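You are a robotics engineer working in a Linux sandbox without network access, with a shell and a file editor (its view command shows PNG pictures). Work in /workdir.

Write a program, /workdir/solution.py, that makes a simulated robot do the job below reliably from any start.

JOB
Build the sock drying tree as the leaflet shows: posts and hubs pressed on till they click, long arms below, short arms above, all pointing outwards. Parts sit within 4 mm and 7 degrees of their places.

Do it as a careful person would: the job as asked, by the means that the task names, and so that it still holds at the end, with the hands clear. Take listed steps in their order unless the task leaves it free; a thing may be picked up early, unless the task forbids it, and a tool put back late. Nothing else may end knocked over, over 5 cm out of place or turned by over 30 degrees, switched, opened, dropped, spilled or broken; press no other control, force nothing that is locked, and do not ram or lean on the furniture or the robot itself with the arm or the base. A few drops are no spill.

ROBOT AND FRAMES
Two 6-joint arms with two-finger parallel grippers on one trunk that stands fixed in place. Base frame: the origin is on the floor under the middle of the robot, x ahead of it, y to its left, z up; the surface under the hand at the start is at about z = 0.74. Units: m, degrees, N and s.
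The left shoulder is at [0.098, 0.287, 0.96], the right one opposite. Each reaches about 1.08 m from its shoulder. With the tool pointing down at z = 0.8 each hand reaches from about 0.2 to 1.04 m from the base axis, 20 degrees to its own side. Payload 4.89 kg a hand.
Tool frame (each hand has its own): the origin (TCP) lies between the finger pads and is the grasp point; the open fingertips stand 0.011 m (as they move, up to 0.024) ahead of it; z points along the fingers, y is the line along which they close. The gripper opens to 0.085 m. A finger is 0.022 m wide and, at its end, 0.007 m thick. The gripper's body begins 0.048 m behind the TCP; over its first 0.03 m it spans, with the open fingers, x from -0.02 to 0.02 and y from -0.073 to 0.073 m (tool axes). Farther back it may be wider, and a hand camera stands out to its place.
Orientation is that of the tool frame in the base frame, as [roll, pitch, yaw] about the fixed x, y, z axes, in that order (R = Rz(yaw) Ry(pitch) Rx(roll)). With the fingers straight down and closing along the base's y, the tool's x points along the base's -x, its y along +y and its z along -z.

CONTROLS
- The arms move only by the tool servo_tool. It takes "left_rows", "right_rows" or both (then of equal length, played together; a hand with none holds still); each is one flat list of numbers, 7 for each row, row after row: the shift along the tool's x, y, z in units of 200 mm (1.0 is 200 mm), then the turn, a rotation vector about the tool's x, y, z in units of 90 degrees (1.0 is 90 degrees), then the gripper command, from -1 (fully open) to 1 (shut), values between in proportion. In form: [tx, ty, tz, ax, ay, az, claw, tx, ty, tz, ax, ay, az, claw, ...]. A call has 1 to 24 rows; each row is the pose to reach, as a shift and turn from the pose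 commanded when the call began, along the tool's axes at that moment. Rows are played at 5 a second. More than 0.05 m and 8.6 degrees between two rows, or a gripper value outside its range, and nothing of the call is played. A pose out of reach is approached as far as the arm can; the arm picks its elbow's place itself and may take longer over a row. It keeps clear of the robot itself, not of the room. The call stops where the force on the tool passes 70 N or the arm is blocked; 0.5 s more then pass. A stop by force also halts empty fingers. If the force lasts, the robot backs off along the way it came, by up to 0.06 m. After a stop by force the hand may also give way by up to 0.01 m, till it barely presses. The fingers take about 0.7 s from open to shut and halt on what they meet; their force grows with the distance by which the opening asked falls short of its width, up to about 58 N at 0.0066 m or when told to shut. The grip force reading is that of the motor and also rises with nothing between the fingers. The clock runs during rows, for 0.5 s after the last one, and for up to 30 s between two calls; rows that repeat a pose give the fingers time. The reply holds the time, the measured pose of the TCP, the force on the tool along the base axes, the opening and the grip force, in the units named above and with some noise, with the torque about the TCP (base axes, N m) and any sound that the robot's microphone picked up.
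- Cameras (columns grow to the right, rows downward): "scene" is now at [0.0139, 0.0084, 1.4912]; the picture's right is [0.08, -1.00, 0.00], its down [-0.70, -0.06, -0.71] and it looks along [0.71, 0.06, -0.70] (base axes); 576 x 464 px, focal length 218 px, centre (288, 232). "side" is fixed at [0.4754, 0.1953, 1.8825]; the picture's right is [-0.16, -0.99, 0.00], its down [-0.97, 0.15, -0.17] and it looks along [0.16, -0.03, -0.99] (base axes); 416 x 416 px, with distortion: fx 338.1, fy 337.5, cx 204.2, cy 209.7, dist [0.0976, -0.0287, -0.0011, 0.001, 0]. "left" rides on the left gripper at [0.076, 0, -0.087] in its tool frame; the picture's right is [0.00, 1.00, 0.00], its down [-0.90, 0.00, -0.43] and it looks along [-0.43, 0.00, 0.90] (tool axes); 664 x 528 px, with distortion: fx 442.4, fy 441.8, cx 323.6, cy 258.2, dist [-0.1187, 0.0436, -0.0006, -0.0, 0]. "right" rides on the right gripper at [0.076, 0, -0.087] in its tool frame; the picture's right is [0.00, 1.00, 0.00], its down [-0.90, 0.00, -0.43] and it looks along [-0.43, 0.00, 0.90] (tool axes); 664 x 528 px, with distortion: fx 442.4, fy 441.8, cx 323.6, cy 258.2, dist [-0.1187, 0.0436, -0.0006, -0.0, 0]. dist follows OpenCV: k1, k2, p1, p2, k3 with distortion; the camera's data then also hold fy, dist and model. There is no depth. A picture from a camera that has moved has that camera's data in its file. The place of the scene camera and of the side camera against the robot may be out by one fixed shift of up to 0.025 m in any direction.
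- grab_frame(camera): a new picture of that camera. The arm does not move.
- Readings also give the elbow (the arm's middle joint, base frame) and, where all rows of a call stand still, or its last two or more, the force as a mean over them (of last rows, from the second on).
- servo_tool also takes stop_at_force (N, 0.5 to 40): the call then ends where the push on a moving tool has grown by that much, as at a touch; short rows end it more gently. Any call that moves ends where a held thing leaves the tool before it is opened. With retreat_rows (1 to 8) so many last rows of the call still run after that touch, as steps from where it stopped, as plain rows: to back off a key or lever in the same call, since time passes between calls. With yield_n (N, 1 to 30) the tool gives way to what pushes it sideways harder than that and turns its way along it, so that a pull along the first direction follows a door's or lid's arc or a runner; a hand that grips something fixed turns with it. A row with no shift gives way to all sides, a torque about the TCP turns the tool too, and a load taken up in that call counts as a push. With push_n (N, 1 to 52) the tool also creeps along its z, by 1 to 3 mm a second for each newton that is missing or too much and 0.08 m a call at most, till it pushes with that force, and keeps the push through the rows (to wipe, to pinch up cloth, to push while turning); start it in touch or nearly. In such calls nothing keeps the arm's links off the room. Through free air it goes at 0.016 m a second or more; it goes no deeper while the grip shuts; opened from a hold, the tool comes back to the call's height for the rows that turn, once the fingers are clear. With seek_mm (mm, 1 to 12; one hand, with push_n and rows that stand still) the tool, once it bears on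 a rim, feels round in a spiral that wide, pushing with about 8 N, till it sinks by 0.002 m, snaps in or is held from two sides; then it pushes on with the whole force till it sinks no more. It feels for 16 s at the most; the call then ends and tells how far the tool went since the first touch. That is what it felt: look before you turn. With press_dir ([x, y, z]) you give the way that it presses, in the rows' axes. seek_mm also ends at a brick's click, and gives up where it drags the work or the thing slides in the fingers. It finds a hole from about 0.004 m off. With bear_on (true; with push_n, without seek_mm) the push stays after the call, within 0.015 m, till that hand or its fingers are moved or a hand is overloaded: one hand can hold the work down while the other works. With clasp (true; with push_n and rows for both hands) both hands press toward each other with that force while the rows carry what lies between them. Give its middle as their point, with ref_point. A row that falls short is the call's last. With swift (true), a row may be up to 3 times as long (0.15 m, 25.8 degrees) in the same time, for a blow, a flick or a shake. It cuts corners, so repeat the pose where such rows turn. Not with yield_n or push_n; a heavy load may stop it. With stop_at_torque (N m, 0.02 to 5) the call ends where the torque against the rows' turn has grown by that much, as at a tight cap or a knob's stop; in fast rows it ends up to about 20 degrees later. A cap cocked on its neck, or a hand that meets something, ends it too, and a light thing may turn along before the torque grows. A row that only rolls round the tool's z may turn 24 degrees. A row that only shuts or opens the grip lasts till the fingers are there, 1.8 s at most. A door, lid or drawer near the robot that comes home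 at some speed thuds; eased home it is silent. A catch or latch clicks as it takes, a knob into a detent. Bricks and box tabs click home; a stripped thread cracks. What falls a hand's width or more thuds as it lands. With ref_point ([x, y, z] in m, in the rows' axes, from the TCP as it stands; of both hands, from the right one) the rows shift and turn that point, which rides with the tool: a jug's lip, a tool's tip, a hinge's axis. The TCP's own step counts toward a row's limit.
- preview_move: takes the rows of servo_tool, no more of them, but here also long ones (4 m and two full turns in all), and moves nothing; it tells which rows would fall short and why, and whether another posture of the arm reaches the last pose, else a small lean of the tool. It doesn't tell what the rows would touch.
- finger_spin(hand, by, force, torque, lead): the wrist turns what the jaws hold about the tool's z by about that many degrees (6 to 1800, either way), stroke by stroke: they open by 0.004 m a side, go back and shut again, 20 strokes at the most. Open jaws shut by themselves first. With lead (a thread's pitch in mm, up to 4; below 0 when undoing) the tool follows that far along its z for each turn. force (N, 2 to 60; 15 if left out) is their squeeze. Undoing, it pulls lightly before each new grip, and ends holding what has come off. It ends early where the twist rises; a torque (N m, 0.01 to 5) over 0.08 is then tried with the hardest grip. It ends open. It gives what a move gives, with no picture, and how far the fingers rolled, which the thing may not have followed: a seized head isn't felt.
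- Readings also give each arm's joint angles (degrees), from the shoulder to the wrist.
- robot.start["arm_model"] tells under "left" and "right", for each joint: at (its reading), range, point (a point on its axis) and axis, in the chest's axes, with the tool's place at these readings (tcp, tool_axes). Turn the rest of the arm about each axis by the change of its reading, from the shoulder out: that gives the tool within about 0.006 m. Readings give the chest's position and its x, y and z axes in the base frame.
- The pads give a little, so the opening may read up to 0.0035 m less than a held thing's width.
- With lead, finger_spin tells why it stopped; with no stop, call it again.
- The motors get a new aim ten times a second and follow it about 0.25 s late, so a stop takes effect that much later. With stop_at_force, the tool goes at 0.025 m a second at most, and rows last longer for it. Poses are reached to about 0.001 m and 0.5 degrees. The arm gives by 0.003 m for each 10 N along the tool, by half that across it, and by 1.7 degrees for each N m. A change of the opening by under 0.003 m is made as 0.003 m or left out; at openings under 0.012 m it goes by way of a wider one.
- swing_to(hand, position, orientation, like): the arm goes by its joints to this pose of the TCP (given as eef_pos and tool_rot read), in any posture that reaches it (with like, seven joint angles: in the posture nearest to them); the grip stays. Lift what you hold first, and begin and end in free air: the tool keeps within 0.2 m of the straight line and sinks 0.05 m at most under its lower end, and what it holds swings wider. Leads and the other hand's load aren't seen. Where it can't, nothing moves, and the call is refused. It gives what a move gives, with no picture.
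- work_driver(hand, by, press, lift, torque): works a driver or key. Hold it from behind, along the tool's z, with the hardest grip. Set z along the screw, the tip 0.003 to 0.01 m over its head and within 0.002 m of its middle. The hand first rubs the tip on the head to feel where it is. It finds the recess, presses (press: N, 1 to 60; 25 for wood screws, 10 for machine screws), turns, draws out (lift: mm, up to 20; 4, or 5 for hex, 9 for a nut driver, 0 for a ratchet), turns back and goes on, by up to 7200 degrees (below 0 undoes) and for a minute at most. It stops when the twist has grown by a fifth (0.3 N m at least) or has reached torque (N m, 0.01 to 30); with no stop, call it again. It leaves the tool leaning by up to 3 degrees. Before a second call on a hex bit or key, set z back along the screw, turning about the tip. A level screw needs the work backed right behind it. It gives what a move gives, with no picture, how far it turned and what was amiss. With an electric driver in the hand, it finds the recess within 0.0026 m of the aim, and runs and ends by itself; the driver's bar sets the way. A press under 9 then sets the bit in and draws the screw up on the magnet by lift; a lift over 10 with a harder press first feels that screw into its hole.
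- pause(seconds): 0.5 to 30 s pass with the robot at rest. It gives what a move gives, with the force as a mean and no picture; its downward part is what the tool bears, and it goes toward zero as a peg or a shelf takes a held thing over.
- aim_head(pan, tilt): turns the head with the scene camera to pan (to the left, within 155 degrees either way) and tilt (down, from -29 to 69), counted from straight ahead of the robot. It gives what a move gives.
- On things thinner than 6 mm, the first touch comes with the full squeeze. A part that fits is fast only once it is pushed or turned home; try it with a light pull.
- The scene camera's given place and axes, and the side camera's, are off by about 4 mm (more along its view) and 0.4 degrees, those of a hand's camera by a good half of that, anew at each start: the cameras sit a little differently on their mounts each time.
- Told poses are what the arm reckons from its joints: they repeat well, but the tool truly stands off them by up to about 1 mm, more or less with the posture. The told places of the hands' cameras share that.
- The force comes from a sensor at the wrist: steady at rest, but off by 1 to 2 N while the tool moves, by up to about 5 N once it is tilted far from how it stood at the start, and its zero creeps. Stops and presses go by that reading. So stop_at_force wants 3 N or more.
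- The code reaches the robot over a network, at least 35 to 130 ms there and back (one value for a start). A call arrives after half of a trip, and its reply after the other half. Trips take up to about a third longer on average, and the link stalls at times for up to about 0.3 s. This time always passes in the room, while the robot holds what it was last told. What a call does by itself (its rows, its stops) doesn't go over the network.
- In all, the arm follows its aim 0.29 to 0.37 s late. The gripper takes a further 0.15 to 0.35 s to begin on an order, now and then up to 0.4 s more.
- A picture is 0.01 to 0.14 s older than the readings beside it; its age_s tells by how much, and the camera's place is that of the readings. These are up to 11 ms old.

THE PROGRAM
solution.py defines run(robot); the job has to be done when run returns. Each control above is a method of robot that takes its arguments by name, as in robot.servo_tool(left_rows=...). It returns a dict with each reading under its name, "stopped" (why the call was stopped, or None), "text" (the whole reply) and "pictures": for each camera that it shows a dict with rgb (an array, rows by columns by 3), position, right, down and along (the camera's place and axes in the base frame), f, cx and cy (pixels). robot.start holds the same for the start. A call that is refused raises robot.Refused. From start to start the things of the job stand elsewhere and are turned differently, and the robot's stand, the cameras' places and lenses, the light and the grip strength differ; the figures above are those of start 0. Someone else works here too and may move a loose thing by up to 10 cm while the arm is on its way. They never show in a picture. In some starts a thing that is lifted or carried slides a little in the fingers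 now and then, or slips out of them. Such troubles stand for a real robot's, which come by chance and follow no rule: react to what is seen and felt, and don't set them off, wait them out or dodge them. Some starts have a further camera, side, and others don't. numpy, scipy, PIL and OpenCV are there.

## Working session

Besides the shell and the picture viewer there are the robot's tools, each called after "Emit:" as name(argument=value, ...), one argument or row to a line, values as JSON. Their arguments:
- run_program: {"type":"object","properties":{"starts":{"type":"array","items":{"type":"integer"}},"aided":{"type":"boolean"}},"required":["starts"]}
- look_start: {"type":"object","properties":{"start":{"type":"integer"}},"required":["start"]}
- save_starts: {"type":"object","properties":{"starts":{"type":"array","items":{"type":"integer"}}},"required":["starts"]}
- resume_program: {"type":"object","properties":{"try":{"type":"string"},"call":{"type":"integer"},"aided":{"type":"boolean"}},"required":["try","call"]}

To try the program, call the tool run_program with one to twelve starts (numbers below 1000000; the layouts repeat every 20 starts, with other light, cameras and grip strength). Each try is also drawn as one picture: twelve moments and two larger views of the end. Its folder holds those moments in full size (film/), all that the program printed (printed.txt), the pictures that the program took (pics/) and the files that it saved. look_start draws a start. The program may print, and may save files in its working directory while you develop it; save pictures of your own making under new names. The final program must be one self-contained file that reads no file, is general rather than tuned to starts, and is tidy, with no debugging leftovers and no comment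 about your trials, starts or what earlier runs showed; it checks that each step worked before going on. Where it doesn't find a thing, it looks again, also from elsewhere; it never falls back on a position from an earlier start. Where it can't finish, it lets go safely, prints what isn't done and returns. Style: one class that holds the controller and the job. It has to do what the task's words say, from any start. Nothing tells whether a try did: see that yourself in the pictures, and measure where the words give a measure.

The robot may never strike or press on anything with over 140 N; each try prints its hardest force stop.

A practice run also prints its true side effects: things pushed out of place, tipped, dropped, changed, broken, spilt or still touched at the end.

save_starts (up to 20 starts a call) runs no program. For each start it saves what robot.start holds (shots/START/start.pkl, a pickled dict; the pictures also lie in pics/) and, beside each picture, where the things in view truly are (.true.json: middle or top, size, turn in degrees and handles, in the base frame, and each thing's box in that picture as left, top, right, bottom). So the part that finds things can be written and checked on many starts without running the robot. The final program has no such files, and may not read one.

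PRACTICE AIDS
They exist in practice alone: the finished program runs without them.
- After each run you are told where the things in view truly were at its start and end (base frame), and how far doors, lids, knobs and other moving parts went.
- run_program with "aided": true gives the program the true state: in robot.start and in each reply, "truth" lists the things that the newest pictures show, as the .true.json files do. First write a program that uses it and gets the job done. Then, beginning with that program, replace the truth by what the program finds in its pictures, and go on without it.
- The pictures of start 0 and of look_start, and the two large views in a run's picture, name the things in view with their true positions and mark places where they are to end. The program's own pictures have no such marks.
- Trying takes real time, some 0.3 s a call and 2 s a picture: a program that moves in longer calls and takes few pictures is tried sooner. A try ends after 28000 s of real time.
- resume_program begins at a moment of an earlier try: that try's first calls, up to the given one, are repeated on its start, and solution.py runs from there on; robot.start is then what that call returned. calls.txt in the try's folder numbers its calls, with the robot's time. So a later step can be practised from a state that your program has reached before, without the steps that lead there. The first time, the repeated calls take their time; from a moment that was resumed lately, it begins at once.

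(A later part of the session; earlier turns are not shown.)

```bash
cd /workdir && cat dev/src/p3_space.py dev/src/p4_job.py
```

```text
# ---------------------------------------------------------------------------------------------
# Reach and clearance
# ---------------------------------------------------------------------------------------------

SIDES = {"left": 1, "right": -1}
ARM_BASES = {hand: np.array([0.06, 0.42 * side, 0.96]) for hand, side in SIDES.items()}
UPPER_ARM, FOREARM = 0.425, 0.392
TALLEST = 0.27
MAP_CELL, MAP_CORNER, MAP_SIZE = 0.01, np.array([0.2, -0.95, TABLE]), (110, 190)


def arm_posture(hand, tools):
    """For each tool pose: balls that cover wrist and forearm, and the room left to the joints' limits."""
    side, base = SIDES[hand], ARM_BASES[hand]
    wrist = tools[:, :3, 3] - 0.242 * tools[:, :3, 2]
    x, y, _ = (wrist - base).T
    heading = np.arctan2(y, x) + side * np.arcsin(0.134 / np.maximum(np.hypot(x, y), 0.14))
    across = np.stack([-np.sin(heading), np.cos(heading), np.zeros(len(tools))], 1)
    link = unit(np.cross(tools[:, :3, 2], across))
    bend = wrist - 0.1 * link
    forearm_end = bend + side * 0.134 * across
    span = np.linalg.norm(forearm_end - base, axis=1, keepdims=True)
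    outwards = (forearm_end - base) / span
    share = np.minimum((span ** 2 + UPPER_ARM ** 2 - FOREARM ** 2) / (2 * span), UPPER_ARM)
    elbow = base + share * outwards + np.sqrt(UPPER_ARM ** 2 - share ** 2) * np.cross(outwards, across)
    centres = [wrist, bend, (bend + forearm_end) / 2, forearm_end]
    centres += [forearm_end + k * (elbow - forearm_end) for k in (0.2, 0.4, 0.6, 0.8)]
    balls = np.dstack([np.stack(centres, 1), np.tile([0.06] * 4 + [0.05] * 4, (len(tools), 1))])
    roll = np.arccos(np.clip((tools[:, :3, 1] * np.cross(link, tools[:, :3, 2])).sum(1), -1, 1))
    lean = np.abs((tools[:, :3, 2] * across).sum(1))
    return balls, np.min([0.808 - span[:, 0], span[:, 0] - 0.22, (np.radians(172) - roll) / 10, (0.9 - lean) / 5], 0)


def hand_balls(opening):
    """Balls (x, y, z, radius) that cover the gripper and its camera, in the tool frame."""
    gap, tip = opening / 2 / MM, fingertip(opening) / MM
    finger = [(x, gap + 3.5, tip - 4.5, 4.5) for x in (-7, 0, 7)]
    finger += [(x, gap + 7, tip - z, 8) for x in (-4, 4) for z in (17, 30)]
    finger += [(0, gap + 16, tip - 47, 18), (0, 42 + gap / 4, -65, 22), (0, 20, -70, 23)]
    trunk = [(0, 0, z, 40) for z in (-105, -145, -185)] + [(-35, 0, -106, 26), (52, 0, -108, 20), (85, 0, -100, 22)]
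    return MM * np.array([(x, side * y, z, r) for x, y, z, r in finger for side in (-1, 1)] + trunk)


@lru_cache(maxsize=None)
def part_balls(kind):
    points = np.concatenate([body.edges[:, 0] for body in SHAPES[kind]])
    _, chosen = np.unique((points / (16 * MM if kind == "foot" else 8 * MM)).round(), axis=0, return_index=True)
    return np.column_stack([points[chosen], np.full(len(chosen), 2 * MM)])


def carried(balls, poses):
    """The balls at each of the poses."""
    result = np.tile(balls, (len(poses), 1, 1))
    result[..., :3] = balls[:, :3] @ poses[:, :3, :3].transpose(0, 2, 1) + poses[:, None, :3, 3]
    return result


def gaps(balls, bodies, horizon=0.04):
    """The distance from each ball to the nearest body, up to the horizon."""
    result = np.full(balls.shape[:-1], horizon)
    if not bodies:
        return result
    points, radii = balls[..., :3].reshape(-1, 3), balls[..., 3].ravel()
    poses, halves = np.array([body.pose for body in bodies]), np.array([body.half for body in bodies])
    middles = np.einsum("bij,bj->bi", poses[:, :3, :3], [body.middle for body in bodies]) + poses[:, :3, 3]
    ball, body = np.nonzero(cdist(points, middles) - np.linalg.norm(halves, axis=1) < radii[:, None] + horizon)
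    local = np.abs(np.einsum("nj,nji->ni", points[ball] - middles[body], poses[body, :3, :3]))
    is_round = np.array([body.is_round for body in bodies])[body]
    local[is_round, :2] = np.linalg.norm(local[is_round, :2], axis=1, keepdims=True) * [1, 0]
    beyond = local - halves[body]
    depth = np.linalg.norm(np.maximum(beyond, 0), axis=1) + np.minimum(beyond.max(axis=1), 0)
    np.minimum.at(result.reshape(-1), ball, depth - radii[ball])
    return result


def map_points():
    return np.dstack([*np.indices(MAP_SIZE), np.zeros(MAP_SIZE)]) * MAP_CELL + MAP_CORNER


def map_value(grid, points):
    """Looks the points up in a flat or a spatial map."""
    cells = (np.asarray(points)[..., :grid.ndim] - MAP_CORNER[:grid.ndim]) / MAP_CELL
    return ndimage.map_coordinates(grid, np.moveaxis(cells, -1, 0), order=int(grid.dtype != bool), mode="nearest")


def closed(region, radius):
    """The region with its holes filled, and its inlets up to twice that radius wide."""
    wider = ndimage.distance_transform_edt(~region) * MAP_CELL <= radius
    return ndimage.binary_fill_holes(region | (ndimage.distance_transform_edt(wider) * MAP_CELL > radius))


def free_space(table):
    """A spatial map of the distance to what may stand where no table top was seen.

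    Beside and behind the table that may rise steeply.  On the table it is taken to stand as the
    leaflet does, leaning back and with upright sides.
    """
    heights = np.full(MAP_SIZE, TALLEST)
    if table.any():
        outline = np.zeros(MAP_SIZE, np.uint8)
        fill(outline, np.argwhere(table)[:, ::-1], 1)
        standing = ndimage.binary_opening((outline > 0) & ~table, np.ones((5, 9)))
        depth = np.arange(MAP_SIZE[0])[:, None]
        front = ndimage.minimum_filter1d(np.where(standing, depth, MAP_SIZE[0]).min(axis=0), 13)
        cells = np.where(standing, depth - front + 1, ndimage.distance_transform_edt(outline == 0))
        heights = np.minimum(2 * MAP_CELL * cells, TALLEST)
        heights[:np.argwhere(table)[:, 0].min()] = 0
        heights[depth < outline.argmax(axis=0)] = 0
    return (ndimage.distance_transform_edt(np.arange(42) * MAP_CELL >= heights[..., None]) - 0.5) * MAP_CELL


def course_of(hand, tool):
    """Place, lean and roll of the tool, such that straight steps between two courses suit the wrist."""
    axis = np.cross([0, 0, -1], tool[:3, 2])
    lean = unit(axis) * np.arctan2(np.linalg.norm(axis), -tool[2, 2])
    x, y, _ = tool[:3, 3] - 0.242 * tool[:3, 2] - ARM_BASES[hand]
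    heading = np.arctan2(y, x) + SIDES[hand] * np.arcsin(0.134 / max(np.hypot(x, y), 0.14))
    roll = np.radians(yaw_of(inverse(twist([0, 0, 0, *lean])) @ tool @ DOWN))
    return np.array([*tool[:3, 3], *lean[:2], heading + (roll - heading + np.pi) % (2 * np.pi) - np.pi])


def tools_on(courses):
    zeros = np.zeros((len(courses), 1))
    lean = Rotation.from_rotvec(np.hstack([courses[:, 3:5], zeros]))
    roll = Rotation.from_rotvec(np.hstack([zeros, zeros, courses[:, 5:]]))
    tools = np.tile(np.eye(4), (len(courses), 1, 1))
    tools[:, :3, :3], tools[:, :3, 3] = (lean * roll).as_matrix() @ DOWN[:3, :3], courses[:, :3]
    return tools


def row_count(start, end):
    """How many rows at full speed lie between two courses."""
    step = end - start
    return max(np.linalg.norm(step[:3]) / 0.045, np.degrees(np.linalg.norm(step[3:5]) + abs(step[5])) / 8)


# ---------------------------------------------------------------------------------------------
# The tree, and the ways to hold its parts
# ---------------------------------------------------------------------------------------------

QUARTERS = [frame(yaw=yaw) for yaw in range(0, 360, 90)]

# The leaflet's steps: how many of each kind, the first seat in the foot's frame, and how deep it goes in.
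STEPS = {
    "thick post": Record(count=1, seat=frame(z=0.022), depth=0.020),
    "middle hub": Record(count=1, seat=frame(z=0.104), depth=0.018),
    "long arm": Record(count=4, seat=frame(HOLE_RADIUS * MM, 0, 0.109), depth=0.021),
    "thin post": Record(count=1, seat=frame(z=0.130, yaw=45), depth=0.020),
    "knob hub": Record(count=1, seat=frame(z=0.212, yaw=45), depth=0.018),
    "short arm": Record(count=4, seat=frame(yaw=45) @ frame(HOLE_RADIUS * MM, 0, 0.217), depth=0.021),
}


def names_of(kind):
    count = STEPS[kind].count if kind in STEPS else 1
    return [kind] if count == 1 else [f"{kind} {number + 1}" for number in range(count)]


def kind_of(name):
    return name.rstrip(" 1234")


def other_than(hand):
    return HANDS[1 - HANDS.index(hand)]


def trunk_of(tree):
    return {name: place for name, place in tree.items() if "arm" not in name}


def joined(members):
    return [body for name, place in members.items() for body in placed(SHAPES[kind_of(name)], place)]


def postures(shape, may_lie):
    """The poses in which the shape may rest on a level top with its middle over the origin."""
    corners = np.concatenate([apply(body.pose, body.corners) for body in shape])
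    size = np.ptp(corners, axis=0)
    is_square = abs(size[0] - size[1]) + np.abs(corners.mean(axis=0)[:2]).sum() < MM
    result = []
    for roll in (0, 90, 180, 270) if may_lie else (0,):
        turn = frame(roll=roll)
        low, high = apply(turn, corners).min(axis=0), apply(turn, corners).max(axis=0)
        rest = shifted(turn, *-(low + high)[:2] / 2, -low[2])
        yaws = range(0, 90 if is_square and roll % 180 == 0 else 360, 6 if size.max() > 0.09 else 10)
        result += [frame(yaw=yaw) @ rest for yaw in yaws if not (is_square and roll == 270)]
    return result


def grasps(opening, width, tools):
    """The ways to hold one kind of part: tool poses in its frame, each with a cost and whether it suits building."""
    return Record(opening=opening, width=width, tools=np.array([tool for tool, _, _ in tools]),
                  costs=np.array([cost for _, cost, _ in tools]), builds=np.array([builds for _, _, builds in tools]))


def all_round(height, leaning_height):
    return ([(turn @ frame(z=height) @ DOWN, 0.0, True) for turn in QUARTERS]
            + [(turn @ frame(z=leaning_height, pitch=lean) @ DOWN, 0.6, False) for turn in QUARTERS for lean in (-25,)])


def along_arm(places):
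    return [(frame(x, 0, 0.035, pitch=lean) @ frame(yaw=yaw) @ DOWN, 0.3 * (x != places[0]) + 0.02 * abs(lean),
             (x, yaw, lean) == (places[0], 0, 0))
            for x, yaw, lean in product(places, (0, 180), (0, -25, 25))]


GRASPS = {
    "foot": grasps(0.06, 0.026, all_round(0.050, 0.052)),
    "thick post": grasps(0.045, 0.019, all_round(0.087, 0.087)),
    "thin post": grasps(0.042, 0.015, all_round(0.087, 0.087)),
    "middle hub": grasps(FULL_OPENING, 0.059, all_round(0.028, 0.030)),
    "knob hub": grasps(FULL_OPENING, 0.059, all_round(0.028, 0.030)),
    "long arm": grasps(0.034, 0.012, along_arm((0.032, 0.0905))),
    "short arm": grasps(0.034, 0.012, along_arm((0.032, 0.0855))),
}
HOVER, CLOSE = 0.075, 0.04     # heights over a grasp from which the hand looks at the part
LIFT = 0.06                    # how far a part is raised straight up
MOVING_COST = 1.0              # the price of carrying a part to another spot, in the units of the grasps' costs
NO_WAY = 100.0
SEARCH_ORDER = ("foot", "holder", "middle hub", "knob hub", "long arm", "short arm", "thick post", "thin post")
PROBES = ((0, 0), (1.6, 0), (-1.6, 0), (0, 1.6), (0, -1.6), (3.2, 0), (-3.2, 0))   # mm off a seat, in tool axes
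SURVEYS = (((0.58, 0.14, 15), (0.58, 0.14, -14), (0.58, 0.44, -14), (0.58, 0.44, 15)),   # x, y, lean of the hand
           ((0.68, 0.02, 20), (0.5, 0.02, -5), (0.5, 0.3, -5), (0.68, 0.3, 20), (0.68, 0.56, 5)))


def seats(kind):
    return np.array([turn @ STEPS[kind].seat for turn in QUARTERS])


def tree_with(kinds):
    """The members of a tree that has all the parts of these kinds."""
    return {"foot": np.eye(4), **{name: seat for kind in kinds for name, seat in zip(names_of(kind), seats(kind))}}


def steps_before(kind):
    return list(STEPS)[:list(STEPS).index(kind)]
```

```bash
cd /workdir && cat dev/src/p5_robot.py
```

```text
# ---------------------------------------------------------------------------------------------
# The controller and the job
# ---------------------------------------------------------------------------------------------

class TreeBuilder:
    """Moves the robot and builds the tree.  A step that goes wrong raises RuntimeError."""

    def __init__(self, robot):
        self.robot = robot
        self.tools, self.widths = {}, {}
        self.clicks = 0
        self.read(robot.start)
        self.aims = dict(self.tools)           # hand: the pose last commanded
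        self.openings = {hand: min(width, FULL_OPENING) for hand, width in self.widths.items()}
        self.mounts = {hand: inverse(self.tools[hand]) @ told_pose(robot.start["pictures"][hand]) for hand in HANDS}
        self.seats = {}                        # hand: how its camera sits off the told pose
        self.table_colours = {}                # hand: the table's colour as its camera shows it
        self.table_seen = np.zeros(MAP_SIZE, bool)
        self.table_edge = np.zeros(MAP_SIZE)   # how far each map cell lies inside the free table top
        self.free_space = free_space(self.table_seen)
        self.poses = {}                        # name: pose, of each thing at rest, as last seen
        self.astray = [name for kind in SHAPES if kind not in IN_HOLDER for name in names_of(kind)]
        self.loads = {}                        # hand: the name of what it holds, and its pose in the tool frame
        self.tree = {"foot": np.eye(4)}        # name: pose in the foot's frame, of the parts built in
        self.rack = {"holder": np.eye(4), **IN_HOLDER}

    # ----- Moving -----

    def read(self, reply):
        for hand in HANDS:
            self.tools[hand] = frame(*reply[hand + "_eef_pos"], *reply[hand + "_tool_rot"])
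            self.widths[hand] = reply[hand + "_width"]
        self.clicks += "snap" in (reply.get("heard") or "")
        return reply

    def play(self, hand, poses, **options):
        """One servo call through the tool poses; gives the reason if it was stopped.

        The rows count from the commanded pose, and the joints settle up to a millimetre off it.
        So that pose is reckoned along, and only drawn towards the readings.
        """
        units, claw = np.repeat([0.2, np.pi / 2], 3), 1 - 2 * self.openings[hand] / FULL_OPENING
        rows = [float(value) for pose in poses for value in (*untwist(inverse(self.aims[hand]) @ pose) / units, claw)]
        stopped = self.read(self.robot.servo_tool(**{hand + "_rows": rows}, **options))["stopped"]
        is_there = not stopped and distance(poses[-1], self.tools[hand]) < 0.002 and angle(poses[-1], self.tools[hand]) < 1.5
        self.aims[hand] = poses[-1] @ twist(untwist(inverse(poses[-1]) @ self.tools[hand]) * (0.3 if is_there else 1))
        return stopped

    def follow(self, hand, courses):
        """Moves from course to course, easing into and out of each stretch."""
        calls = [[]]
        for start, end in zip(courses, courses[1:]):
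            corners = np.linspace(start, end, 2 + int(row_count(start, end) / 14))
            for first, last in zip(corners, corners[1:]):
                share = np.linspace(0, 1, 1 + int(np.ceil(1.5 * row_count(first, last))))[1:, None]
                if len(calls[-1]) + len(share) > 22:
                    calls.append([])
                calls[-1] += list(first + (last - first) * (3 - 2 * share) * share ** 2)
        calls[-1] += [courses[-1]] * 2
        for rows in calls:
            tools = tools_on(np.array(rows))
            for _ in range(3):
                stopped = self.play(hand, tools)
                if stopped:
                    raise RuntimeError(f"the {hand} hand {stopped}")
                error = distance(self.tools[hand], tools[-1])
                tools = tools[-1:].repeat(2, axis=0)
                if not 0.003 < error < 0.04:
                    break
            if error > 0.003:
                raise RuntimeError(f"the {hand} hand fell short of its aim")

    def move(self, hand, goal):
        """Moves in a straight line."""
        self.follow(hand, [course_of(hand, self.aims[hand]), course_of(hand, goal)])

    def feel(self, hand, goal, force, step=0.005):
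        """Moves slowly in a straight line, and tells whether a touch ended the move."""
        start, end = course_of(hand, self.aims[hand]), course_of(hand, goal)
        count = int(np.clip(np.ceil(distance(self.tools[hand], goal) / step), 1, 24))
        return bool(self.play(hand, tools_on(np.linspace(start, end, count + 1)[1:]), stop_at_force=force))

    def set_fingers(self, hand, opening):
        self.openings[hand] = opening
        self.play(hand, [self.aims[hand]] * 2)

    def bodies(self, *left_out):
        return [body for name, pose in self.poses.items() if name not in left_out
                for body in placed(SHAPES[kind_of(name)], pose)]

    def room(self, hand, tools, opening, bodies, load=None):
        """For each tool pose: the room to the joints' limits, to the things around and to the table."""
        balls = hand_balls(opening)
        if load:
            balls = np.vstack([balls, carried(part_balls(kind_of(load.name)), load.grip[None])[0]])
        arm, slack = arm_posture(hand, tools)
        balls = np.concatenate([carried(balls, tools), arm], axis=1)
        around = np.minimum(gaps(balls, bodies), map_value(self.free_space, balls) - balls[..., 3])
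        return np.stack([slack, around.min(1), (balls[..., 2] - balls[..., 3]).min(1) - TABLE], axis=1)

    def route(self, hand, goal):
        """The shortest of a family of routes that keeps its distance from everything, or None."""
        start, end = course_of(hand, self.aims[hand]), course_of(hand, goal)
        bodies, load = self.bodies(), self.loads.get(hand)
        opening = self.widths[hand] if load else max(self.widths[hand], self.openings[hand])
        at_ends = self.room(hand, tools_on(np.array([start, end])), opening, bodies, load)

        def raised(course, height, pull):
            return np.array([*course[:2] + pull * unit(ARM_BASES[hand][:2] - course[:2]), height, *course[3:]])

        def is_free(courses):
            path = np.vstack([np.linspace(a, b, 2 + int(4 * row_count(a, b))) for a, b in zip(courses, courses[1:])])
            wanted = np.array([0, 0.02, 0.06])
            for course, room in zip((start, end), at_ends):
                away = np.linalg.norm((path - course) * [1, 1, 0, 0.1, 0.1, 0.1], axis=1, keepdims=True)
                wanted = np.minimum(wanted, room - 0.002 + 0.15 * away)
            return all((self.room(hand, tools_on(path[k::4]), opening, bodies, load) >= wanted[k::4]).all()
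                       for k in range(min(4, len(path))))

        routes = [[start, end]]
        for height, pull_out, pull_in in product(max(start[2], end[2]) + 0.035 * np.arange(9), *[(0, 0.08, 0.2)] * 2):
            first, last = raised(start, height, pull_out), raised(end, height, pull_in)
            routes += [[start, first, last, end], [start, first, np.append(first[:3], last[3:]), last, end],
                       [start, first, np.append(last[:3], first[3:]), last, end]]
        routes.sort(key=lambda courses: sum(row_count(a, b) for a, b in zip(courses, courses[1:])))
        return next(filter(is_free, routes), None)

    def travel(self, hand, goal):
        courses = self.route(hand, goal)
        if courses is None:
            raise RuntimeError(f"the {hand} hand has no free route")
        self.follow(hand, courses)

    def park(self, hand):
        home = frame(0.42, 0.5 * SIDES[hand], 1.12) @ DOWN
        if distance(self.tools[hand], home) > 0.02:
            self.travel(hand, home)

    # ----- Seeing -----

    def look(self, hand):
        picture = self.robot.grab_frame(camera=hand)["pictures"][hand]
        self.tools[hand] = told_pose(picture) @ inverse(self.mounts[hand])
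        view = pinhole_view(picture, told_pose(picture) @ self.seats.get(hand, np.eye(4)))
        view = without(view, placed(gripper_shape(min(self.widths[hand], FULL_OPENING)), self.tools[hand]))
        colour = table_colour(view)
        if colour is not None:
            self.table_colours[hand] = colour
        view.paints = paint_maps(view.rgb, self.table_colours.get(hand, np.array([120, 140, 120])))
        return view

    def survey_views(self, stations):
        """Pictures of the whole table from above everything on it."""
        views = []
        for hand in HANDS:
            self.park(other_than(hand))
            if hand not in self.loads:
                self.openings[hand] = FULL_OPENING
            for x, y, lean in stations:
                courses = self.route(hand, frame(x, y * SIDES[hand], 1.13, pitch=-lean) @ DOWN)
                if courses:
                    self.follow(hand, courses)
                    views.append(self.look(hand))
        return views

    def map_table(self, views=()):
        """Adds the table top in the views to the map, and what lies under the known things."""
        for view in views:
            is_table = cv2.blur(view.paints["table"] * view.usable, (7, 7))
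            self.table_seen |= sample(is_table, project(view, map_points())) > 0.6
        points = np.dstack([map_points() + [0, 0, 0.012], np.zeros(MAP_SIZE)])
        table = ndimage.binary_opening(self.table_seen) | (gaps(points, self.bodies()) < 0.02)
        table = closed(table, 0.02)
        labels, _ = ndimage.label(table)
        if not table.any():
            raise RuntimeError("the table is not in sight")
        table = labels == np.bincount(labels[table]).argmax()
        self.table_edge = ndimage.distance_transform_edt(table) * MAP_CELL
        self.free_space = free_space(table)

    def group(self, name):
        """The things that are joined to this one, with their poses in a common frame."""
        return self.tree if name in self.tree else self.rack if name in self.rack else {name: np.eye(4)}

    def note(self, name, pose):
        """Notes the pose of the frame of the thing's group."""
        self.poses.update({member: pose @ place for member, place in self.group(name).items()})

    def identify(self, views, kind, may_lie):
        """Searches the views for the things of that kind that are astray, and notes those that it finds."""
        names = [name for name in self.astray if kind_of(name) == kind]
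        if not names:
            return
        shape = joined(trunk_of(self.group(names[0])) if kind == "foot" else self.group(names[0]))
        others = self.bodies(*(member for name in self.astray for member in self.group(name)))
        area, rests = closed(self.table_edge > 0, 0.1), postures(shape, may_lie and kind in STEPS)
        results = [result for view in views for result in detect(view, shape, rests, others, area)]
        for result in sorted(results, key=lambda result: -result.merit - result.in_sight):
            middle = apply(result.pose, shape[0].middle)
            if names and gaps(np.append(middle, 0)[None], others)[0] > 0.01:
                name = names.pop(0)
                turns = QUARTERS if name == "foot" and name in self.poses else QUARTERS[:1]
                pose = min((result.pose @ turn for turn in turns), key=lambda pose: angle(pose, self.poses.get(name, pose)))
                self.dbg = ("identify", name, result)
                self.note(name, pose)
                self.astray.remove(name)
                others += placed(shape, pose)

    def search(self):
        """Looks for the things that are astray: first about where they were, then all over the table."""
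        for name, (reach, order) in product(list(self.astray), ((0.28, 1), (0.4, -1))):
            if name in self.astray and name in self.poses:
                point = self.poses[name][:3, 3]
                view = self.look_at(point, reach, self.nearest_hands(point)[::order])
                self.identify([view] if view else [], kind_of(name), True)
        for stations in SURVEYS:
            if self.astray:
                views = self.survey_views(stations)
                self.map_table(views)
                for may_lie, kind in product((False, True), SEARCH_ORDER):
                    self.identify(views, kind, may_lie)
                self.map_table()
        if self.astray:
            raise RuntimeError(f"the {kind_of(self.astray[0])} is not to be seen")

    def viewpoints(self, hand, point, reach, rolls=range(-150, 151, 30)):
        """Free tool poses from which the camera sees the point from that far, the nearest first."""
        sight_line = self.mounts[hand][:3, 3] + reach * np.array([-0.26, 0, 0.966])
        x, y, _ = point - ARM_BASES[hand]
        heading = frame(yaw=np.degrees(np.arctan2(y, x)))
        tools = np.array([frame(*point) @ heading @ frame(pitch=-lean) @ frame(yaw=roll) @ DOWN @ frame(*-sight_line)
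                          for lean, roll in product((0, 15, 30), rolls)])
        room = self.room(hand, tools, FULL_OPENING, self.bodies(), self.loads.get(hand))
        here = course_of(hand, self.aims[hand])
        return sorted(tools[(room > [0.005, 0.025, 0.06]).all(axis=1)],
                      key=lambda tool: row_count(here, course_of(hand, tool)) + 200 * (1 + tool[2, 2]))

    def look_at(self, point, reach, hands=HANDS, rolls=range(-150, 151, 30)):
        """A picture of the point by the first of the hands that can get one, or None."""
        for hand in hands:
            for tool in self.viewpoints(hand, point, reach, rolls)[:4]:
                self.park(other_than(hand))
                courses = self.route(hand, tool)
                if courses:
                    self.follow(hand, courses)
                    return self.look(hand)
        return None

    def nearest_hands(self, point):
        return sorted(HANDS, key=lambda hand: np.linalg.norm(point - ARM_BASES[hand]))

    def sight(self, views, name, focus=None):
        """Brings the pose of the thing and its group up to date; tells whether it is where it was.

        focus names the members that the fit goes by.
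        """
        members = self.group(name)
        chosen = {member: members[member] for member in focus or members}
        guess, others = self.poses[name] @ inverse(members[name]), self.bodies(*chosen)
        spread = (6, 6, 0.2, 0.05, 0.05, 5)
        guess = frame(*guess[:2, 3], TABLE, yaw=yaw_of(guess))
        turns = (0, 30, -30) if list(members) == ["foot"] and not self.seats else (0,)
        result = max((examine(views, joined(chosen), guess @ frame(yaw=turn), spread, others,
                              reaches=(20, 10, 5, 3, 2)) for turn in turns), key=lambda result: result.merit)
        self.dbg = ("sight", name, result)
        if result.is_good:
            self.note(name, result.pose)
        return result.is_good

    def locate(self, views, name, focus=None):
        """As sight, but a thing that is not in its place is noted as astray."""
        if not self.sight(views, name, focus):
            self.astray.append(next(iter(self.group(name))))
            raise RuntimeError(f"the {kind_of(name)} is not where it was")

    def weigh_up(self, hand, view):
        """Finds how the load lies between the fingers; gives the view without it."""
        load = self.loads[hand]
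        shape, tool = SHAPES[kind_of(load.name)], self.tools[hand]
        others = self.bodies() + placed(gripper_shape(self.widths[hand] + 0.001), tool)
        whole = Record(**{**vars(view), "usable": view.framed})

        def refined(grip, reaches):
            return examine([whole], shape, tool @ grip, (2, 0.5, 1, 0.3, 1.5, 0.3), others,
                           reaches=reaches, pivot=inverse(grip))

        result = refined(load.grip, (12, 6, 3, 2))
        if not result.is_good:
            grips = [frame(x * MM, 0, z * MM, pitch=pitch) @ load.grip
                     for x, z, pitch in product(range(-12, 13, 6), range(-6, 19, 6), range(-40, 41, 8))]
            grips.sort(key=lambda grip: -agreement(whole, placed(shape, tool @ grip), others)[0])
            result = max((refined(grip, (20, 10, 5, 3, 2)) for grip in grips[:8]), key=lambda result: result.merit)
        self.dbg = ("load", load.name, result)
        if not result.is_good:
            raise RuntimeError(f"the {kind_of(load.name)} is not seen between the fingers")
        if distance(result.pose, tool @ load.grip) > 0.0016 or angle(result.pose, tool @ load.grip) > 1.5:
            load.grip = inverse(tool) @ result.pose
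        return without(view, placed(shape, result.pose))

    def calibrate(self, hand):
        """Finds how the camera sits on the hand, from pictures of the tree's foot taken all round."""
        point = apply(self.poses["foot"], [0, 0, 0.04])
        views = []
        for reach, rolls in ((0.2, (-120, -90)), (0.2, (0, -30, 30)), (0.2, (120, 90)), (0.32, (90, 60, 30, 0))):
            view = self.look_at(point, reach, [hand], rolls)
            views += [view] if view else []
        if len(views) >= 3:
            self.locate(views[:1], "foot")
            result = examine(views, joined(self.tree), self.poses["foot"], (5, 5, 0.1, 0.01, 0.01, 5),
                             self.bodies(*self.tree), reaches=(16, 10, 5, 3, 2, 2), mount_spread=(2, 2, 2, 0.3, 0.3, 0.3))
            self.dbg = ("calibrate", "foot", result)
            if not result.is_good:
                raise RuntimeError(f"the {hand} camera's pictures of the foot do not agree")
            self.note("foot", result.pose)
        self.seats[hand] = result.seat if len(views) >= 3 else np.eye(4)
```

```bash
cd /workdir && cat dev/src/p6_plan.py dev/src/p7_steps.py
```

```text
    # ----- Planning -----

    def handling(self, kind, poses, bodies, rises, to_build):
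        """The cost, by pose of the part, hand and grasp, of holding it there and at these heights above."""
        ways = GRASPS[kind]
        chosen = ways.builds if to_build else np.ones_like(ways.builds)
        tools = np.repeat((np.asarray(poses)[:, None] @ ways.tools[chosen])[:, :, None], len(rises), axis=2)
        tools[..., 2, 3] += rises
        costs = np.full((len(poses), len(HANDS), len(chosen)), NO_WAY)
        for number, hand in enumerate(HANDS):
            room = self.room(hand, tools.reshape(-1, 4, 4), ways.opening, bodies) * [1, 1, 3]
            room = room.min(axis=1).reshape(tools.shape[:3]).min(axis=2)
            costs[:, number, chosen] = np.where(room > 0.002, ways.costs[chosen] + 2 * ramp(-room, -0.015, 0) ** 2, NO_WAY)
        return costs

    def fetching(self, kind, pose, bodies, to_build=False):
        """The cost, by hand and grasp, of picking a part up from that pose or of putting it down there."""
        costs = self.handling(kind, [pose], bodies, (0, CLOSE / 2, LIFT), to_build)[0]
        column = carried(part_balls(kind), np.array([shifted(pose, z=z) for z in np.arange(LIFT, 0.25, 0.03)]))
        return costs + NO_WAY * (gaps(column, bodies).min() < 0.012)

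    def seating(self, kind, site, bodies):
        """The cost, by seat, hand and grasp, of building a part of that kind into a tree at the site."""
        return self.handling(kind, site @ seats(kind), bodies, (0, STEPS[kind].depth + 0.02), True)

    def outlook(self, kind, site, *left_out):
        """The bodies in the way when parts of that kind are built into a tree at the site."""
        kinds = list(STEPS)[:list(STEPS).index(kind) + (STEPS[kind].count > 1)]
        tree = tree_with(kinds)
        gone = [name for name in self.poses if kind_of(name) in ("foot", *kinds) and kind_of(name) != kind]
        return self.bodies(*gone, *self.tree, *left_out), placed(joined(tree), site)

    def assignment(self, kind, site):
        """Pairs the loose parts of a kind with free seats; gives the steps, the cheapest first.

        A step without a hand is one whose part has to be moved to another spot beforehand.
        """
        names = [name for name in names_of(kind) if name not in self.tree]
        free = [number for number, seat in enumerate(seats(kind))
                if not any(np.allclose(seat, taken) for taken in self.tree.values())]
        loose, tree = self.outlook(kind, site, *names_of(kind))
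        at_seats = self.seating(kind, site, loose + placed(joined(tree_with(steps_before(kind))), site))[free]
        if STEPS[kind].count > 1 and gaps(carried(part_balls(kind), site @ seats(kind)),
                                          loose, 0.02).min() < 0.015:
            at_seats += NO_WAY
        steps = []
        for name in names:
            loose, tree = self.outlook(kind, site, name)
            costs = self.fetching(kind, self.poses[name], loose + tree, True) + at_seats
            if name not in self.rack and self.is_underfoot(name, self.poses[name], site):
                costs += NO_WAY
            for number, cost, at_seat in zip(free, costs, at_seats):
                hand, grasp = np.unravel_index(cost.argmin(), cost.shape)
                is_direct = cost.min() < NO_WAY
                steps.append(Record(name=name, seat=seats(kind)[number], grasp=grasp,
                                    hand=HANDS[hand] if is_direct else None,
                                    cost=cost.min() if is_direct else at_seat.min() + MOVING_COST * (1 + 4 * (name in self.rack))))
        table = np.array([step.cost for step in steps]).reshape(len(names), len(free))
        return sorted((steps[row * len(free) + column] for row, column in zip(*linear_sum_assignment(table))),
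                      key=lambda step: step.cost)

    def is_underfoot(self, name, pose, site):
        """Whether a part at that pose is in the way of a foot that has yet to be moved to the site."""
        balls = carried(part_balls(kind_of(name)), pose[None])
        return distance(site, self.poses["foot"]) > 0.005 and gaps(balls, placed(SHAPES["foot"], site)).min() < 0.012

    def transfer(self, name, spots, bodies):
        """The cheapest way to carry a part to one of the spots, among these bodies."""
        kind = kind_of(name)
        costs = np.array([self.fetching(kind, spot, bodies) for spot in spots]) + self.fetching(kind, self.poses[name], bodies)
        spot, hand, grasp = np.unravel_index(costs.argmin(), costs.shape)
        return Record(cost=costs.min(), spot=spots[spot], hand=HANDS[hand], grasp=grasp)

    def choose_site(self):
        """Where the foot should stand, so that the tree is built with the fewest and the roomiest moves."""
        foot = self.poses["foot"]
        loose = [name for name in self.poses if name not in self.rack and name not in self.tree]
        sites = [(0.0, foot)]
        for x, y in product(np.arange(0.44, 0.8, 0.025), np.arange(-0.25, 0.26, 0.025)):
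            site = frame(x, y, TABLE)
            if map_value(self.table_edge, [[x, y]])[0] > 0.11 and not self.is_underfoot("holder", self.poses["holder"], site):
                least = MOVING_COST * (1 + sum(self.is_underfoot(name, self.poses[name], site) for name in loose))
                sites += [(least + distance(site, foot), site @ frame(yaw=yaw)) for yaw in range(0, 90, 15)]
        best_cost, best_site = NO_WAY, None
        for least, site in sorted(sites, key=lambda item: item[0]):
            if least > best_cost - 0.5:
                break
            cost = 0.0 if site is foot else MOVING_COST + distance(site, foot)
            for kind in reversed(STEPS):
                if cost < best_cost:
                    cost += sum(step.cost for step in self.assignment(kind, site))
            if cost < best_cost and site is not foot:
                staying = self.bodies("foot", *(name for name in loose if self.is_underfoot(name, self.poses[name], site)))
                cost += self.transfer("foot", site @ np.array(QUARTERS), staying).cost
            if cost < best_cost:
                best_cost, best_site = cost, site
        if best_site is None:
            raise RuntimeError("there is no place where the hands could build the tree")
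        self.dbg = best_cost
        return best_site

    def choose_spot(self, name, site):
        """A way to carry the part to a free spot from which it can be built into a tree at the site."""
        kind, pose = kind_of(name), self.poses[name]
        loose, tree = self.outlook(kind, site, name)
        at_seats, now = self.seating(kind, site, loose + placed(joined(tree_with(steps_before(kind))), site)), self.bodies(name)
        needed = at_seats.min(axis=(1, 2)) < NO_WAY
        spots = [frame(x, y, TABLE, yaw=yaw) for x, y, yaw
                 in product(np.arange(0.42, 0.86, 0.04), np.arange(-0.52, 0.53, 0.04), range(0, 360, 45))]
        best = Record(cost=NO_WAY)
        for spot in sorted(spots, key=lambda spot: distance(spot, pose) + angle(spot, pose) / 900):
            effort = distance(spot, pose) + angle(spot, pose) / 900
            if effort > best.cost - 0.1:
                break
            balls = carried(part_balls(kind), spot[None])
            if map_value(self.table_edge, balls).min() < 0.04 or gaps(balls, now + tree[:1]).min() < 0.03:
                continue
            later = (self.fetching(kind, spot, loose + tree, True) + at_seats).min(axis=(1, 2))[needed]
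            if later.min() < NO_WAY:
                way = self.transfer(name, [spot], now)
                way.cost += effort + np.minimum(later, 2).mean() - at_seats.min(axis=(1, 2))[needed].mean()
                best = min(best, way, key=lambda way: way.cost)
        if best.cost >= NO_WAY:
            raise RuntimeError(f"no hand can move the {kind} to a better spot")
        return best

    # ----- Handling -----

    def is_holding(self, hand):
        return abs(self.widths[hand] - GRASPS[kind_of(self.loads[hand].name)].width) < 0.004

    def pick(self, hand, name, grasp):
        """Looks at the part twice on the way down, takes it and lifts it."""
        ways = GRASPS[kind_of(name)]
        hold = ways.tools[grasp]
        self.park(other_than(hand))
        self.openings[hand] = ways.opening
        planned = self.poses[name]
        for height in (HOVER, CLOSE):
            above = shifted(self.poses[name] @ hold, z=height)
            if arm_posture(hand, above[None])[1][0] < 0:
                above = shifted(above, z=LIFT - height)
            self.travel(hand, above)
            self.locate([self.look(hand)], name)
            if distance(self.poses[name], planned) > 0.02 or angle(self.poses[name], planned) > 10:
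                raise RuntimeError(f"the {kind_of(name)} has been moved")
        target = self.poses[name] @ hold
        self.move(hand, shifted(target, z=CLOSE - 0.005))
        if self.feel(hand, target, 7):
            raise RuntimeError(f"the fingers met something on the way to the {kind_of(name)}")
        self.set_fingers(hand, 0)
        if abs(self.widths[hand] - ways.width) > 0.004:
            raise RuntimeError(f"the fingers did not close on the {kind_of(name)}")
        offset = untwist(inverse(self.tools[hand]) @ target) * [1, 0, 1, 0, 1, 0]
        self.loads[hand] = Record(name=name, grip=twist(offset) @ inverse(hold), tries=0)
        self.rack.pop(name, None)
        del self.poses[name]
        self.move(hand, shifted(self.aims[hand], z=LIFT))
        if not self.is_holding(hand):
            raise RuntimeError(f"the {kind_of(name)} slipped out of the fingers")

    def release(self, hand):
        """Opens the fingers where the load rests, and draws them clear."""
        load = self.loads.pop(hand)
        self.poses[load.name] = self.tools[hand] @ load.grip
        self.set_fingers(hand, GRASPS[kind_of(load.name)].opening)
        self.move(hand, shifted(self.aims[hand], z=CLOSE))

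    def put_down(self, hand, spot):
        load = self.loads[hand]
        self.travel(hand, shifted(spot @ inverse(load.grip), z=LIFT))
        self.weigh_up(hand, self.look(hand))
        self.move(hand, shifted(spot @ inverse(load.grip), z=LIFT - 0.005))
        if (self.feel(hand, shifted(spot @ inverse(load.grip), z=0.005), 7)
                or not self.feel(hand, shifted(spot @ inverse(load.grip), z=-0.005), 4, 0.001)):
            raise RuntimeError(f"the {kind_of(load.name)} did not come to rest on the table")
        self.release(hand)
        self.poses[load.name] = spot
        self.locate([self.look(hand)], load.name)

    def carry(self, name, way):
        self.pick(way.hand, name, way.grasp)
        self.put_down(way.hand, way.spot)

    def line_up(self, hand, seat):
        """Brings the load to just above its seat, by pictures that show both; gives the tool's pose at home."""
        load = self.loads[hand]
        step = STEPS[kind_of(load.name)]

        def aim(height):
            return shifted(self.poses["foot"] @ seat @ inverse(load.grip), z=step.depth + height)

        aside = aim(0.018) @ frame(x=-0.04 * (step.count == 1))
        self.travel(hand, aside if arm_posture(hand, aside[None])[1][0] > 0 else aim(0.018))
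        views = []
        for _ in range(5):
            views = views[:1] + [self.weigh_up(hand, self.look(hand))]
            self.locate(views[::-1], "foot", list(trunk_of(self.tree))[-2:])
            if len(views) > 1 and distance(self.tools[hand], aim(0.007)) < 0.002:
                return aim(-step.depth)
            self.move(hand, aim(0.007))
        raise RuntimeError(f"the {kind_of(load.name)} does not settle over its seat")

    def push(self, hand, force):
        down = [float(value) for value in -self.tools[hand][2, :3]]
        self.play(hand, [self.aims[hand]] * 7, push_n=force, press_dir=down)

    def insert(self, hand, seat):
        """Lowers the load into its seat, presses it home and lets go."""
        name = self.loads[hand].name
        step = STEPS[kind_of(name)]
        home, clicks = self.line_up(hand, seat), self.clicks

        def left_over():
            return self.tools[hand][2, 3] - home[2, 3]

        for x, y in PROBES:
            aim = home @ frame(x * MM, y * MM)
            self.move(hand, shifted(aim, z=step.depth + 0.004))
            self.feel(hand, shifted(aim, z=-0.002), 4, 0.002)
            self.dbg = (f"touch {x} {y}", name, left_over())
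            self.push(hand, 8)
            self.dbg = ("push", name, left_over())
            if left_over() < step.depth - 0.004:
                break
            self.move(hand, shifted(aim, z=step.depth + 0.007))
        else:
            raise RuntimeError(f"the {kind_of(name)} did not enter its seat")

        def is_home():
            return self.clicks > clicks if step.count == 1 else left_over() < 0.0032

        for force in (20, 35, 50, 52) if step.count == 1 else (8, 12, 16):
            if not is_home():
                self.push(hand, force)
                self.dbg = (f"press {force}", name, left_over())
        if not is_home() or not self.is_holding(hand):
            raise RuntimeError(f"the {kind_of(name)} did not go home")
        self.release(hand)
        self.tree[name] = seat
        self.note("foot", self.poses["foot"])

    # ----- The job -----

    def prepare_site(self):
        point = self.poses["foot"][:3, 3]
        self.locate([self.look_at(point, 0.25, self.nearest_hands(point))], "foot")
        site = self.choose_site()
        _log("site", _ps(site), self.dbg)
        for kind in STEPS:
            for step in self.assignment(kind, site):
                if not step.hand:
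                    self.carry(step.name, self.choose_spot(step.name, site))
        if site is not self.poses["foot"]:
            self.carry("foot", self.transfer("foot", site @ np.array(QUARTERS), self.bodies("foot")))

    def add_part(self, kind):
        site = self.poses["foot"]
        step = self.assignment(kind, site)[0]
        if not step.hand:
            self.carry(step.name, self.choose_spot(step.name, site))
            return
        if step.hand not in self.seats:
            self.calibrate(step.hand)
        self.pick(step.hand, step.name, step.grasp)
        self.insert(step.hand, step.seat)

    def regain(self):
        """Gets back to a state with the hands empty and in the clear, and every thing's place known."""
        for hand in HANDS:
            load = self.loads.get(hand)
            if load and not self.is_holding(hand):
                self.poses[load.name] = frame(*self.tools[hand][:2, 3], TABLE)
                self.astray.append(self.loads.pop(hand).name)
            if hand in self.loads:
                raise KeyError("holding")
            if self.openings[hand] == 0:
                self.set_fingers(hand, min(self.widths[hand] + 0.025, FULL_OPENING))
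            if self.tools[hand][2, 3] < TABLE + 0.06:
                self.move(hand, shifted(self.aims[hand], z=LIFT))
        self.search()

    def persist(self, step, *arguments):
        """Does the step, and starts it afresh if something goes wrong."""
        for tries_left in reversed(range(4)):
            try:
                self.regain()
                return step(*arguments)
            except (RuntimeError, self.robot.Refused) as trouble:
                _log("TROUBLE", self.robot.n, trouble)
                if not tries_left:
                    raise

    def build(self):
        self.persist(self.prepare_site)
        for kind in STEPS:
            while any(name not in self.tree for name in names_of(kind)):
                self.persist(self.add_part, kind)
        for hand in HANDS:
            self.park(hand)
```

```bash
cd /workdir && cat dev/wrap.py dev/x_dev.py dev/rl.py dev/ed.py dev/sum.sh dev/t15.py dev/t8.py dev/t6.py; df -h /workdir | tail -1; du -sh runs; ls runs
```

```text
# ======== DEV WRAPPER ========
import pickle as _pk, time as _time, traceback as _tb
def _log(*a):
    with open('dev.txt','a') as f: print(*a, file=f)
class _Proxy:
    def __init__(s, robot):
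        s._r = robot; s.start = robot.start; s.Refused = robot.Refused; s.n = 0; s.log = []; s.t = 0; s.truth=robot.start.get('truth')
        s._keep('start', {}, robot.start)
    def _keep(s, name, kw, r):
        q = dict(r)
        if q.get('pictures'):
            q['pictures'] = {k: {**p, 'rgb': cv2.imencode('.png', p['rgb'])[1]} for k, p in q['pictures'].items()}
        with open('log.pkl', 'ab') as f: _pk.dump((s.n, name, kw, q), f)
    def __getattr__(s, name):
        def call(**kw):
            s.n += 1
            r = getattr(s._r, name)(**kw)
            s._keep(name, kw, r); s.t = r.get('time', s.t)
            if r.get('truth'): s.truth=r['truth']
            if r.get('stopped') or r.get('heard'):
                _log(f'  [{s.n} t={s.t}] stopped={(r.get("stopped") or "")[:110]} heard={r.get("heard")}')
            return r
        return call
def _ps(p): return np.r_[p[:3,3]*1000,Rotation.from_matrix(p[:3,:3]).as_euler('xyz',degrees=True)].round(1).tolist()
class Dev(TreeBuilder):
    def __setattr__(s, k, v):
        object.__setattr__(s, k, v)
        if k == 'dbg' and isinstance(v, tuple):
            what, name, r = v
            if isinstance(r, Record):
                p = r.pose
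                if what == 'load':
                    h = next(h for h in s.loads if s.loads[h].name == name); p = inverse(s.tools[h]) @ r.pose @ inverse(s.loads[h].grip)
                _log(f'  [{s.robot.n}] {what} {name} {_ps(p)} sc {r.score:.2f} f {r.found:.2f} v {r.in_sight:.2f}', _ps(r.seat) if what == 'calibrate' else '')
            else:
                _log(f'  [{s.robot.n}] {what} {name} {r*1000:.1f}')
    def pick(s, hand, name, grasp):
        _log(f'[{s.robot.n} t={s.robot.t}] pick', hand, name, grasp); return super().pick(hand, name, grasp)
def run(robot):
    b = Dev(_Proxy(robot)); t = _time.time(); err = ''
    try: b.build()
    except Exception as e: err = repr(e); _log(_tb.format_exc()[-1500:])
    print('real', round(_time.time() - t), 'sim', b.robot.t, 'built', len(b.tree) - 1, err)
# replay helpers
import sys,pickle,time,glob,json; sys.path.insert(0,'/workdir/dev')
import os; os.environ['OMP_NUM_THREADS']=os.environ['OPENBLAS_NUM_THREADS']='1'
_src=''.join(open(f).read() for f in sorted(glob.glob('/workdir/dev/src/p[1-9]*.py'))); open('/workdir/view/all.py','w').write(_src); exec(compile(_src,'/workdir/view/all.py','exec'))
from zoom import tile
from common import load,truth
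np.set_printoptions(precision=4,suppress=True,linewidth=200)
def readlog(d):
    out=[]
    with open(glob.glob(f'/workdir/runs/{d}*')[0]+'/log.pkl','rb') as f:
        while True:
            try: n,name,kw,r=pickle.load(f)
            except EOFError: break
            out.append(Record(n=n,name=name,kw=kw,r=r))
    return out
def dec(r):
    r=dict(r)
    if r.get('pictures'): r['pictures']={k:{**p,'rgb':cv2.imdecode(p['rgb'],1)} for k,p in r['pictures'].items()}
    return r
class Fake:
    def __init__(s,log): s.log=log; s.start=dec(log[0].r)
    def grab_frame(s,camera): return dec(s.cur.r)
def builder(log): return TreeBuilder(Fake(log))
def view_at(b,n):
    log=b.robot.log
    for e in log[:n]:
        if 'left_eef_pos' in e.r: b.read(e.r)
    b.robot.cur=log[n]; return b.look(log[n].kw['camera'])
def frames(log): return [e.n for e in log if e.name=='grab_frame']
def bgr(v): return np.clip(v.rgb[:,:,::-1]*(0.6+0.4*v.usable[...,None])*1.15,0,255).astype(np.uint8)
def over(v,shape,others=(),k=3,crop=True):
    e=visible_edges(v,shape,list(others)); im=cv2.resize(bgr(v),None,fx=k,fy=k,interpolation=cv2.INTER_CUBIC)
    if not len(e.place): return im
    m=match_edges(v,e,2); uv=project(v,e.place)
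    for u,o,w in zip(uv,m.offset,m.weight): cv2.circle(im,tuple(np.round((u+.5)*k-.5).astype(int)),1,(0,255,0) if abs(o)<1 and w>.2 else (255,0,255),-1)
    lo=np.clip((uv.min(0)-12)*k,0,None).astype(int); hi=((uv.max(0)+12)*k).astype(int)
    return im[lo[1]:hi[1],lo[0]:hi[0]] if crop else im
def fitto(im,w,h):
    k=min(w/im.shape[1],h/im.shape[0]); return cv2.resize(im,None,fx=k,fy=k,interpolation=cv2.INTER_AREA)
def ps(p): return np.r_[p[:3,3]*1000,Rotation.from_matrix(p[:3,:3]).as_euler('xyz',degrees=True)].round(2)
def pm(v):
    col=dict(teal=(255,255,0),orange=(0,128,255),wood=(0,0,160),white=(255,255,255),black=(255,0,255),table=(0,80,0))
    return (sum(v.paints[k][...,None]*np.array(c) for k,c in col.items())*(0.4+0.6*v.usable[...,None])).clip(0,255).astype(np.uint8)
NAME={'round foot':'foot','post holder':'holder'}
def true_pose(t):
    k=NAME.get(t['name'],t['name']); c=t['centre']; yaw=t.get('yaw',0)
    if k in('knob hub','thin post'): yaw+=45
    p=frame(c[0],c[1],c[2]-t['size'][2]/2,yaw=yaw)
    if k=='long arm': p=p@frame(-0.08275)
    if k=='short arm': p=p@frame(-0.05775)
    return k,p
import re
def devlines(d): return open(glob.glob(f'/workdir/runs/{d}*')[0]+'/dev.txt').read().split('\n')
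def seats_of(d,L):
    out={}
    for l in devlines(d):
        m=re.match(r'\s*\[(\d+)\] calibrate .*\[([^\[]*)\]\s*$',l)
        if m:
            v=eval(m[2]); out[L[int(m[1])].kw['camera']]=frame(*np.array(v[:3])*MM,*v[3:])
    return out
def events(d,what):
    out=[]
    for l in devlines(d):
        m=re.match(r'\s*\[(\d+)\] '+what+r' ([a-z ]+\d?) \[([^\]]*)\] sc (\S+) f (\S+)',l)
        if m: v=eval(m[3]); out.append(Record(n=int(m[1]),name=m[2].strip(),pose=frame(*np.array(v[:3])*MM,*v[3:]),v=v,sc=float(m[4]),f=float(m[5])))
    return out
P={i:'/workdir/dev/src/'+n for i,n in enumerate(('p1_shapes.py','p2_vision.py','p3_space.py','p4_job.py','p5_robot.py','p6_plan.py','p7_steps.py','p8_job.py'),1)}
def sub(i,a,b):
    s=open(P[i]).read(); assert s.count(a)==1,(i,s.count(a),a); open(P[i],'w').write(s.replace(a,b))
def between(i,a,b,new):
    s=open(P[i]).read(); x=s.index(a); y=s.index(b,x) if b else len(s); open(P[i],'w').write(s[:x]+new+s[y:])
#!/bin/bash
cd /workdir
for d in runs/$1_*; do echo -n "$d: "; grep -h "TROUBLE\|touch [-0-9]\|Error" $d/dev.txt | grep -v "touch 0 0\|^    " | cut -c1-150 | awk '{ printf "%s |", $0 }' | sed 's/long arm/L/g; s/short arm/S/g; s/TROUBLE/T/g'; echo; done
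from rl import *
import rl
for d in sys.argv[1:]:
    L=readlog(d); b=builder(L); b.seats=seats_of(d,L)
    for e in events(d,'load'):
        if 'arm' not in e.name: continue
        v=view_at(b,e.n); h=L[e.n].kw['camera']; tool=b.tools[h]; kind=kind_of(e.name); shape=SHAPES[kind]
        if abs(tool[2,2])<.99 or e.n<70: continue
        g0=inverse(GRASPS[kind].tools[0]); others=placed(gripper_shape(b.widths[h]+0.001),tool); v.usable=v.framed
        out=[]; t=time.time()
        for p in (0,2,4,6,9):
            g=frame(z=.007)@frame(pitch=p)@frame(z=-.007)@g0
            r=fit([v],shape,tool@g,(2,.5,2,.3,3,.3),others,reaches=(6,4,3,2,2),pivot=inverse(g))
            q=ps(frame(z=-.007)@inverse(tool)@r.pose@inverse(g0)@frame(z=.007)); out.append((round(rl.SOFT),round(r.found,2),q[0].round(1),q[2].round(1),q[4].round(1)))
        k=int(np.argmax([o[0] for o in out]))
        print(d[-1],e.n,e.name[0],h[0],'best',*out[k],'| first',*out[0],'|',*[f'{o[0]}:{o[4]}' for o in out[1:]])
from rl import *
import sys
ims=[]
for a in sys.argv[1:]:
    d,n=a.split(':'); L=readlog(d); p=dec(L[int(n)].r)['pictures']; im=list(p.values())[0]['rgb'][:,:,::-1].copy()
    cv2.putText(im,a,(5,20),0,0.6,(0,0,255),2); ims.append(im)
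cols=2 if len(ims)<=4 else 3
while len(ims)%cols: ims.append(ims[0]*0)
im=np.vstack([np.hstack(ims[i:i+cols]) for i in range(0,len(ims),cols)])
cv2.imwrite('../view/a.png',fitto(im,1400,1100))
from rl import *
import sys
L=readlog(sys.argv[1])
a,b=int(sys.argv[2]),int(sys.argv[3])
ref=None
for e in L[a:b+1]:
    r=e.r
    if e.name!='servo_tool': print(e.n,e.name); continue
    h='left' if 'left_rows' in e.kw else 'right'
    T=frame(*r[h+'_eef_pos'],*r[h+'_tool_rot'])
    if ref is None: ref=T
    d=inverse(ref)@T
    print(e.n,r['time'],ps(d),'F',(T[:3,:3].T@np.array(r[h+'_ft_force'])).round(1),'M',(T[:3,:3].T@np.array(r[h+'_torque'])).round(3),r[h+'_width'],{k:v for k,v in e.kw.items() if 'rows' not in k and k!='press_dir'})
/dev/vda        252G  2.4G   79G   3% /
930M	runs
002_start1
003_start2
004_start3
005_start3
006_start13
007_start0
007_start1
008_start2
009_start1
009_start2
010_start1
010_start2
011_start1
012_start1
012_start2
012_start3
012_start4
013_start1
013_start2
013_start3
013_start4
013_start5
013_start6
013_start7
013_start8
```

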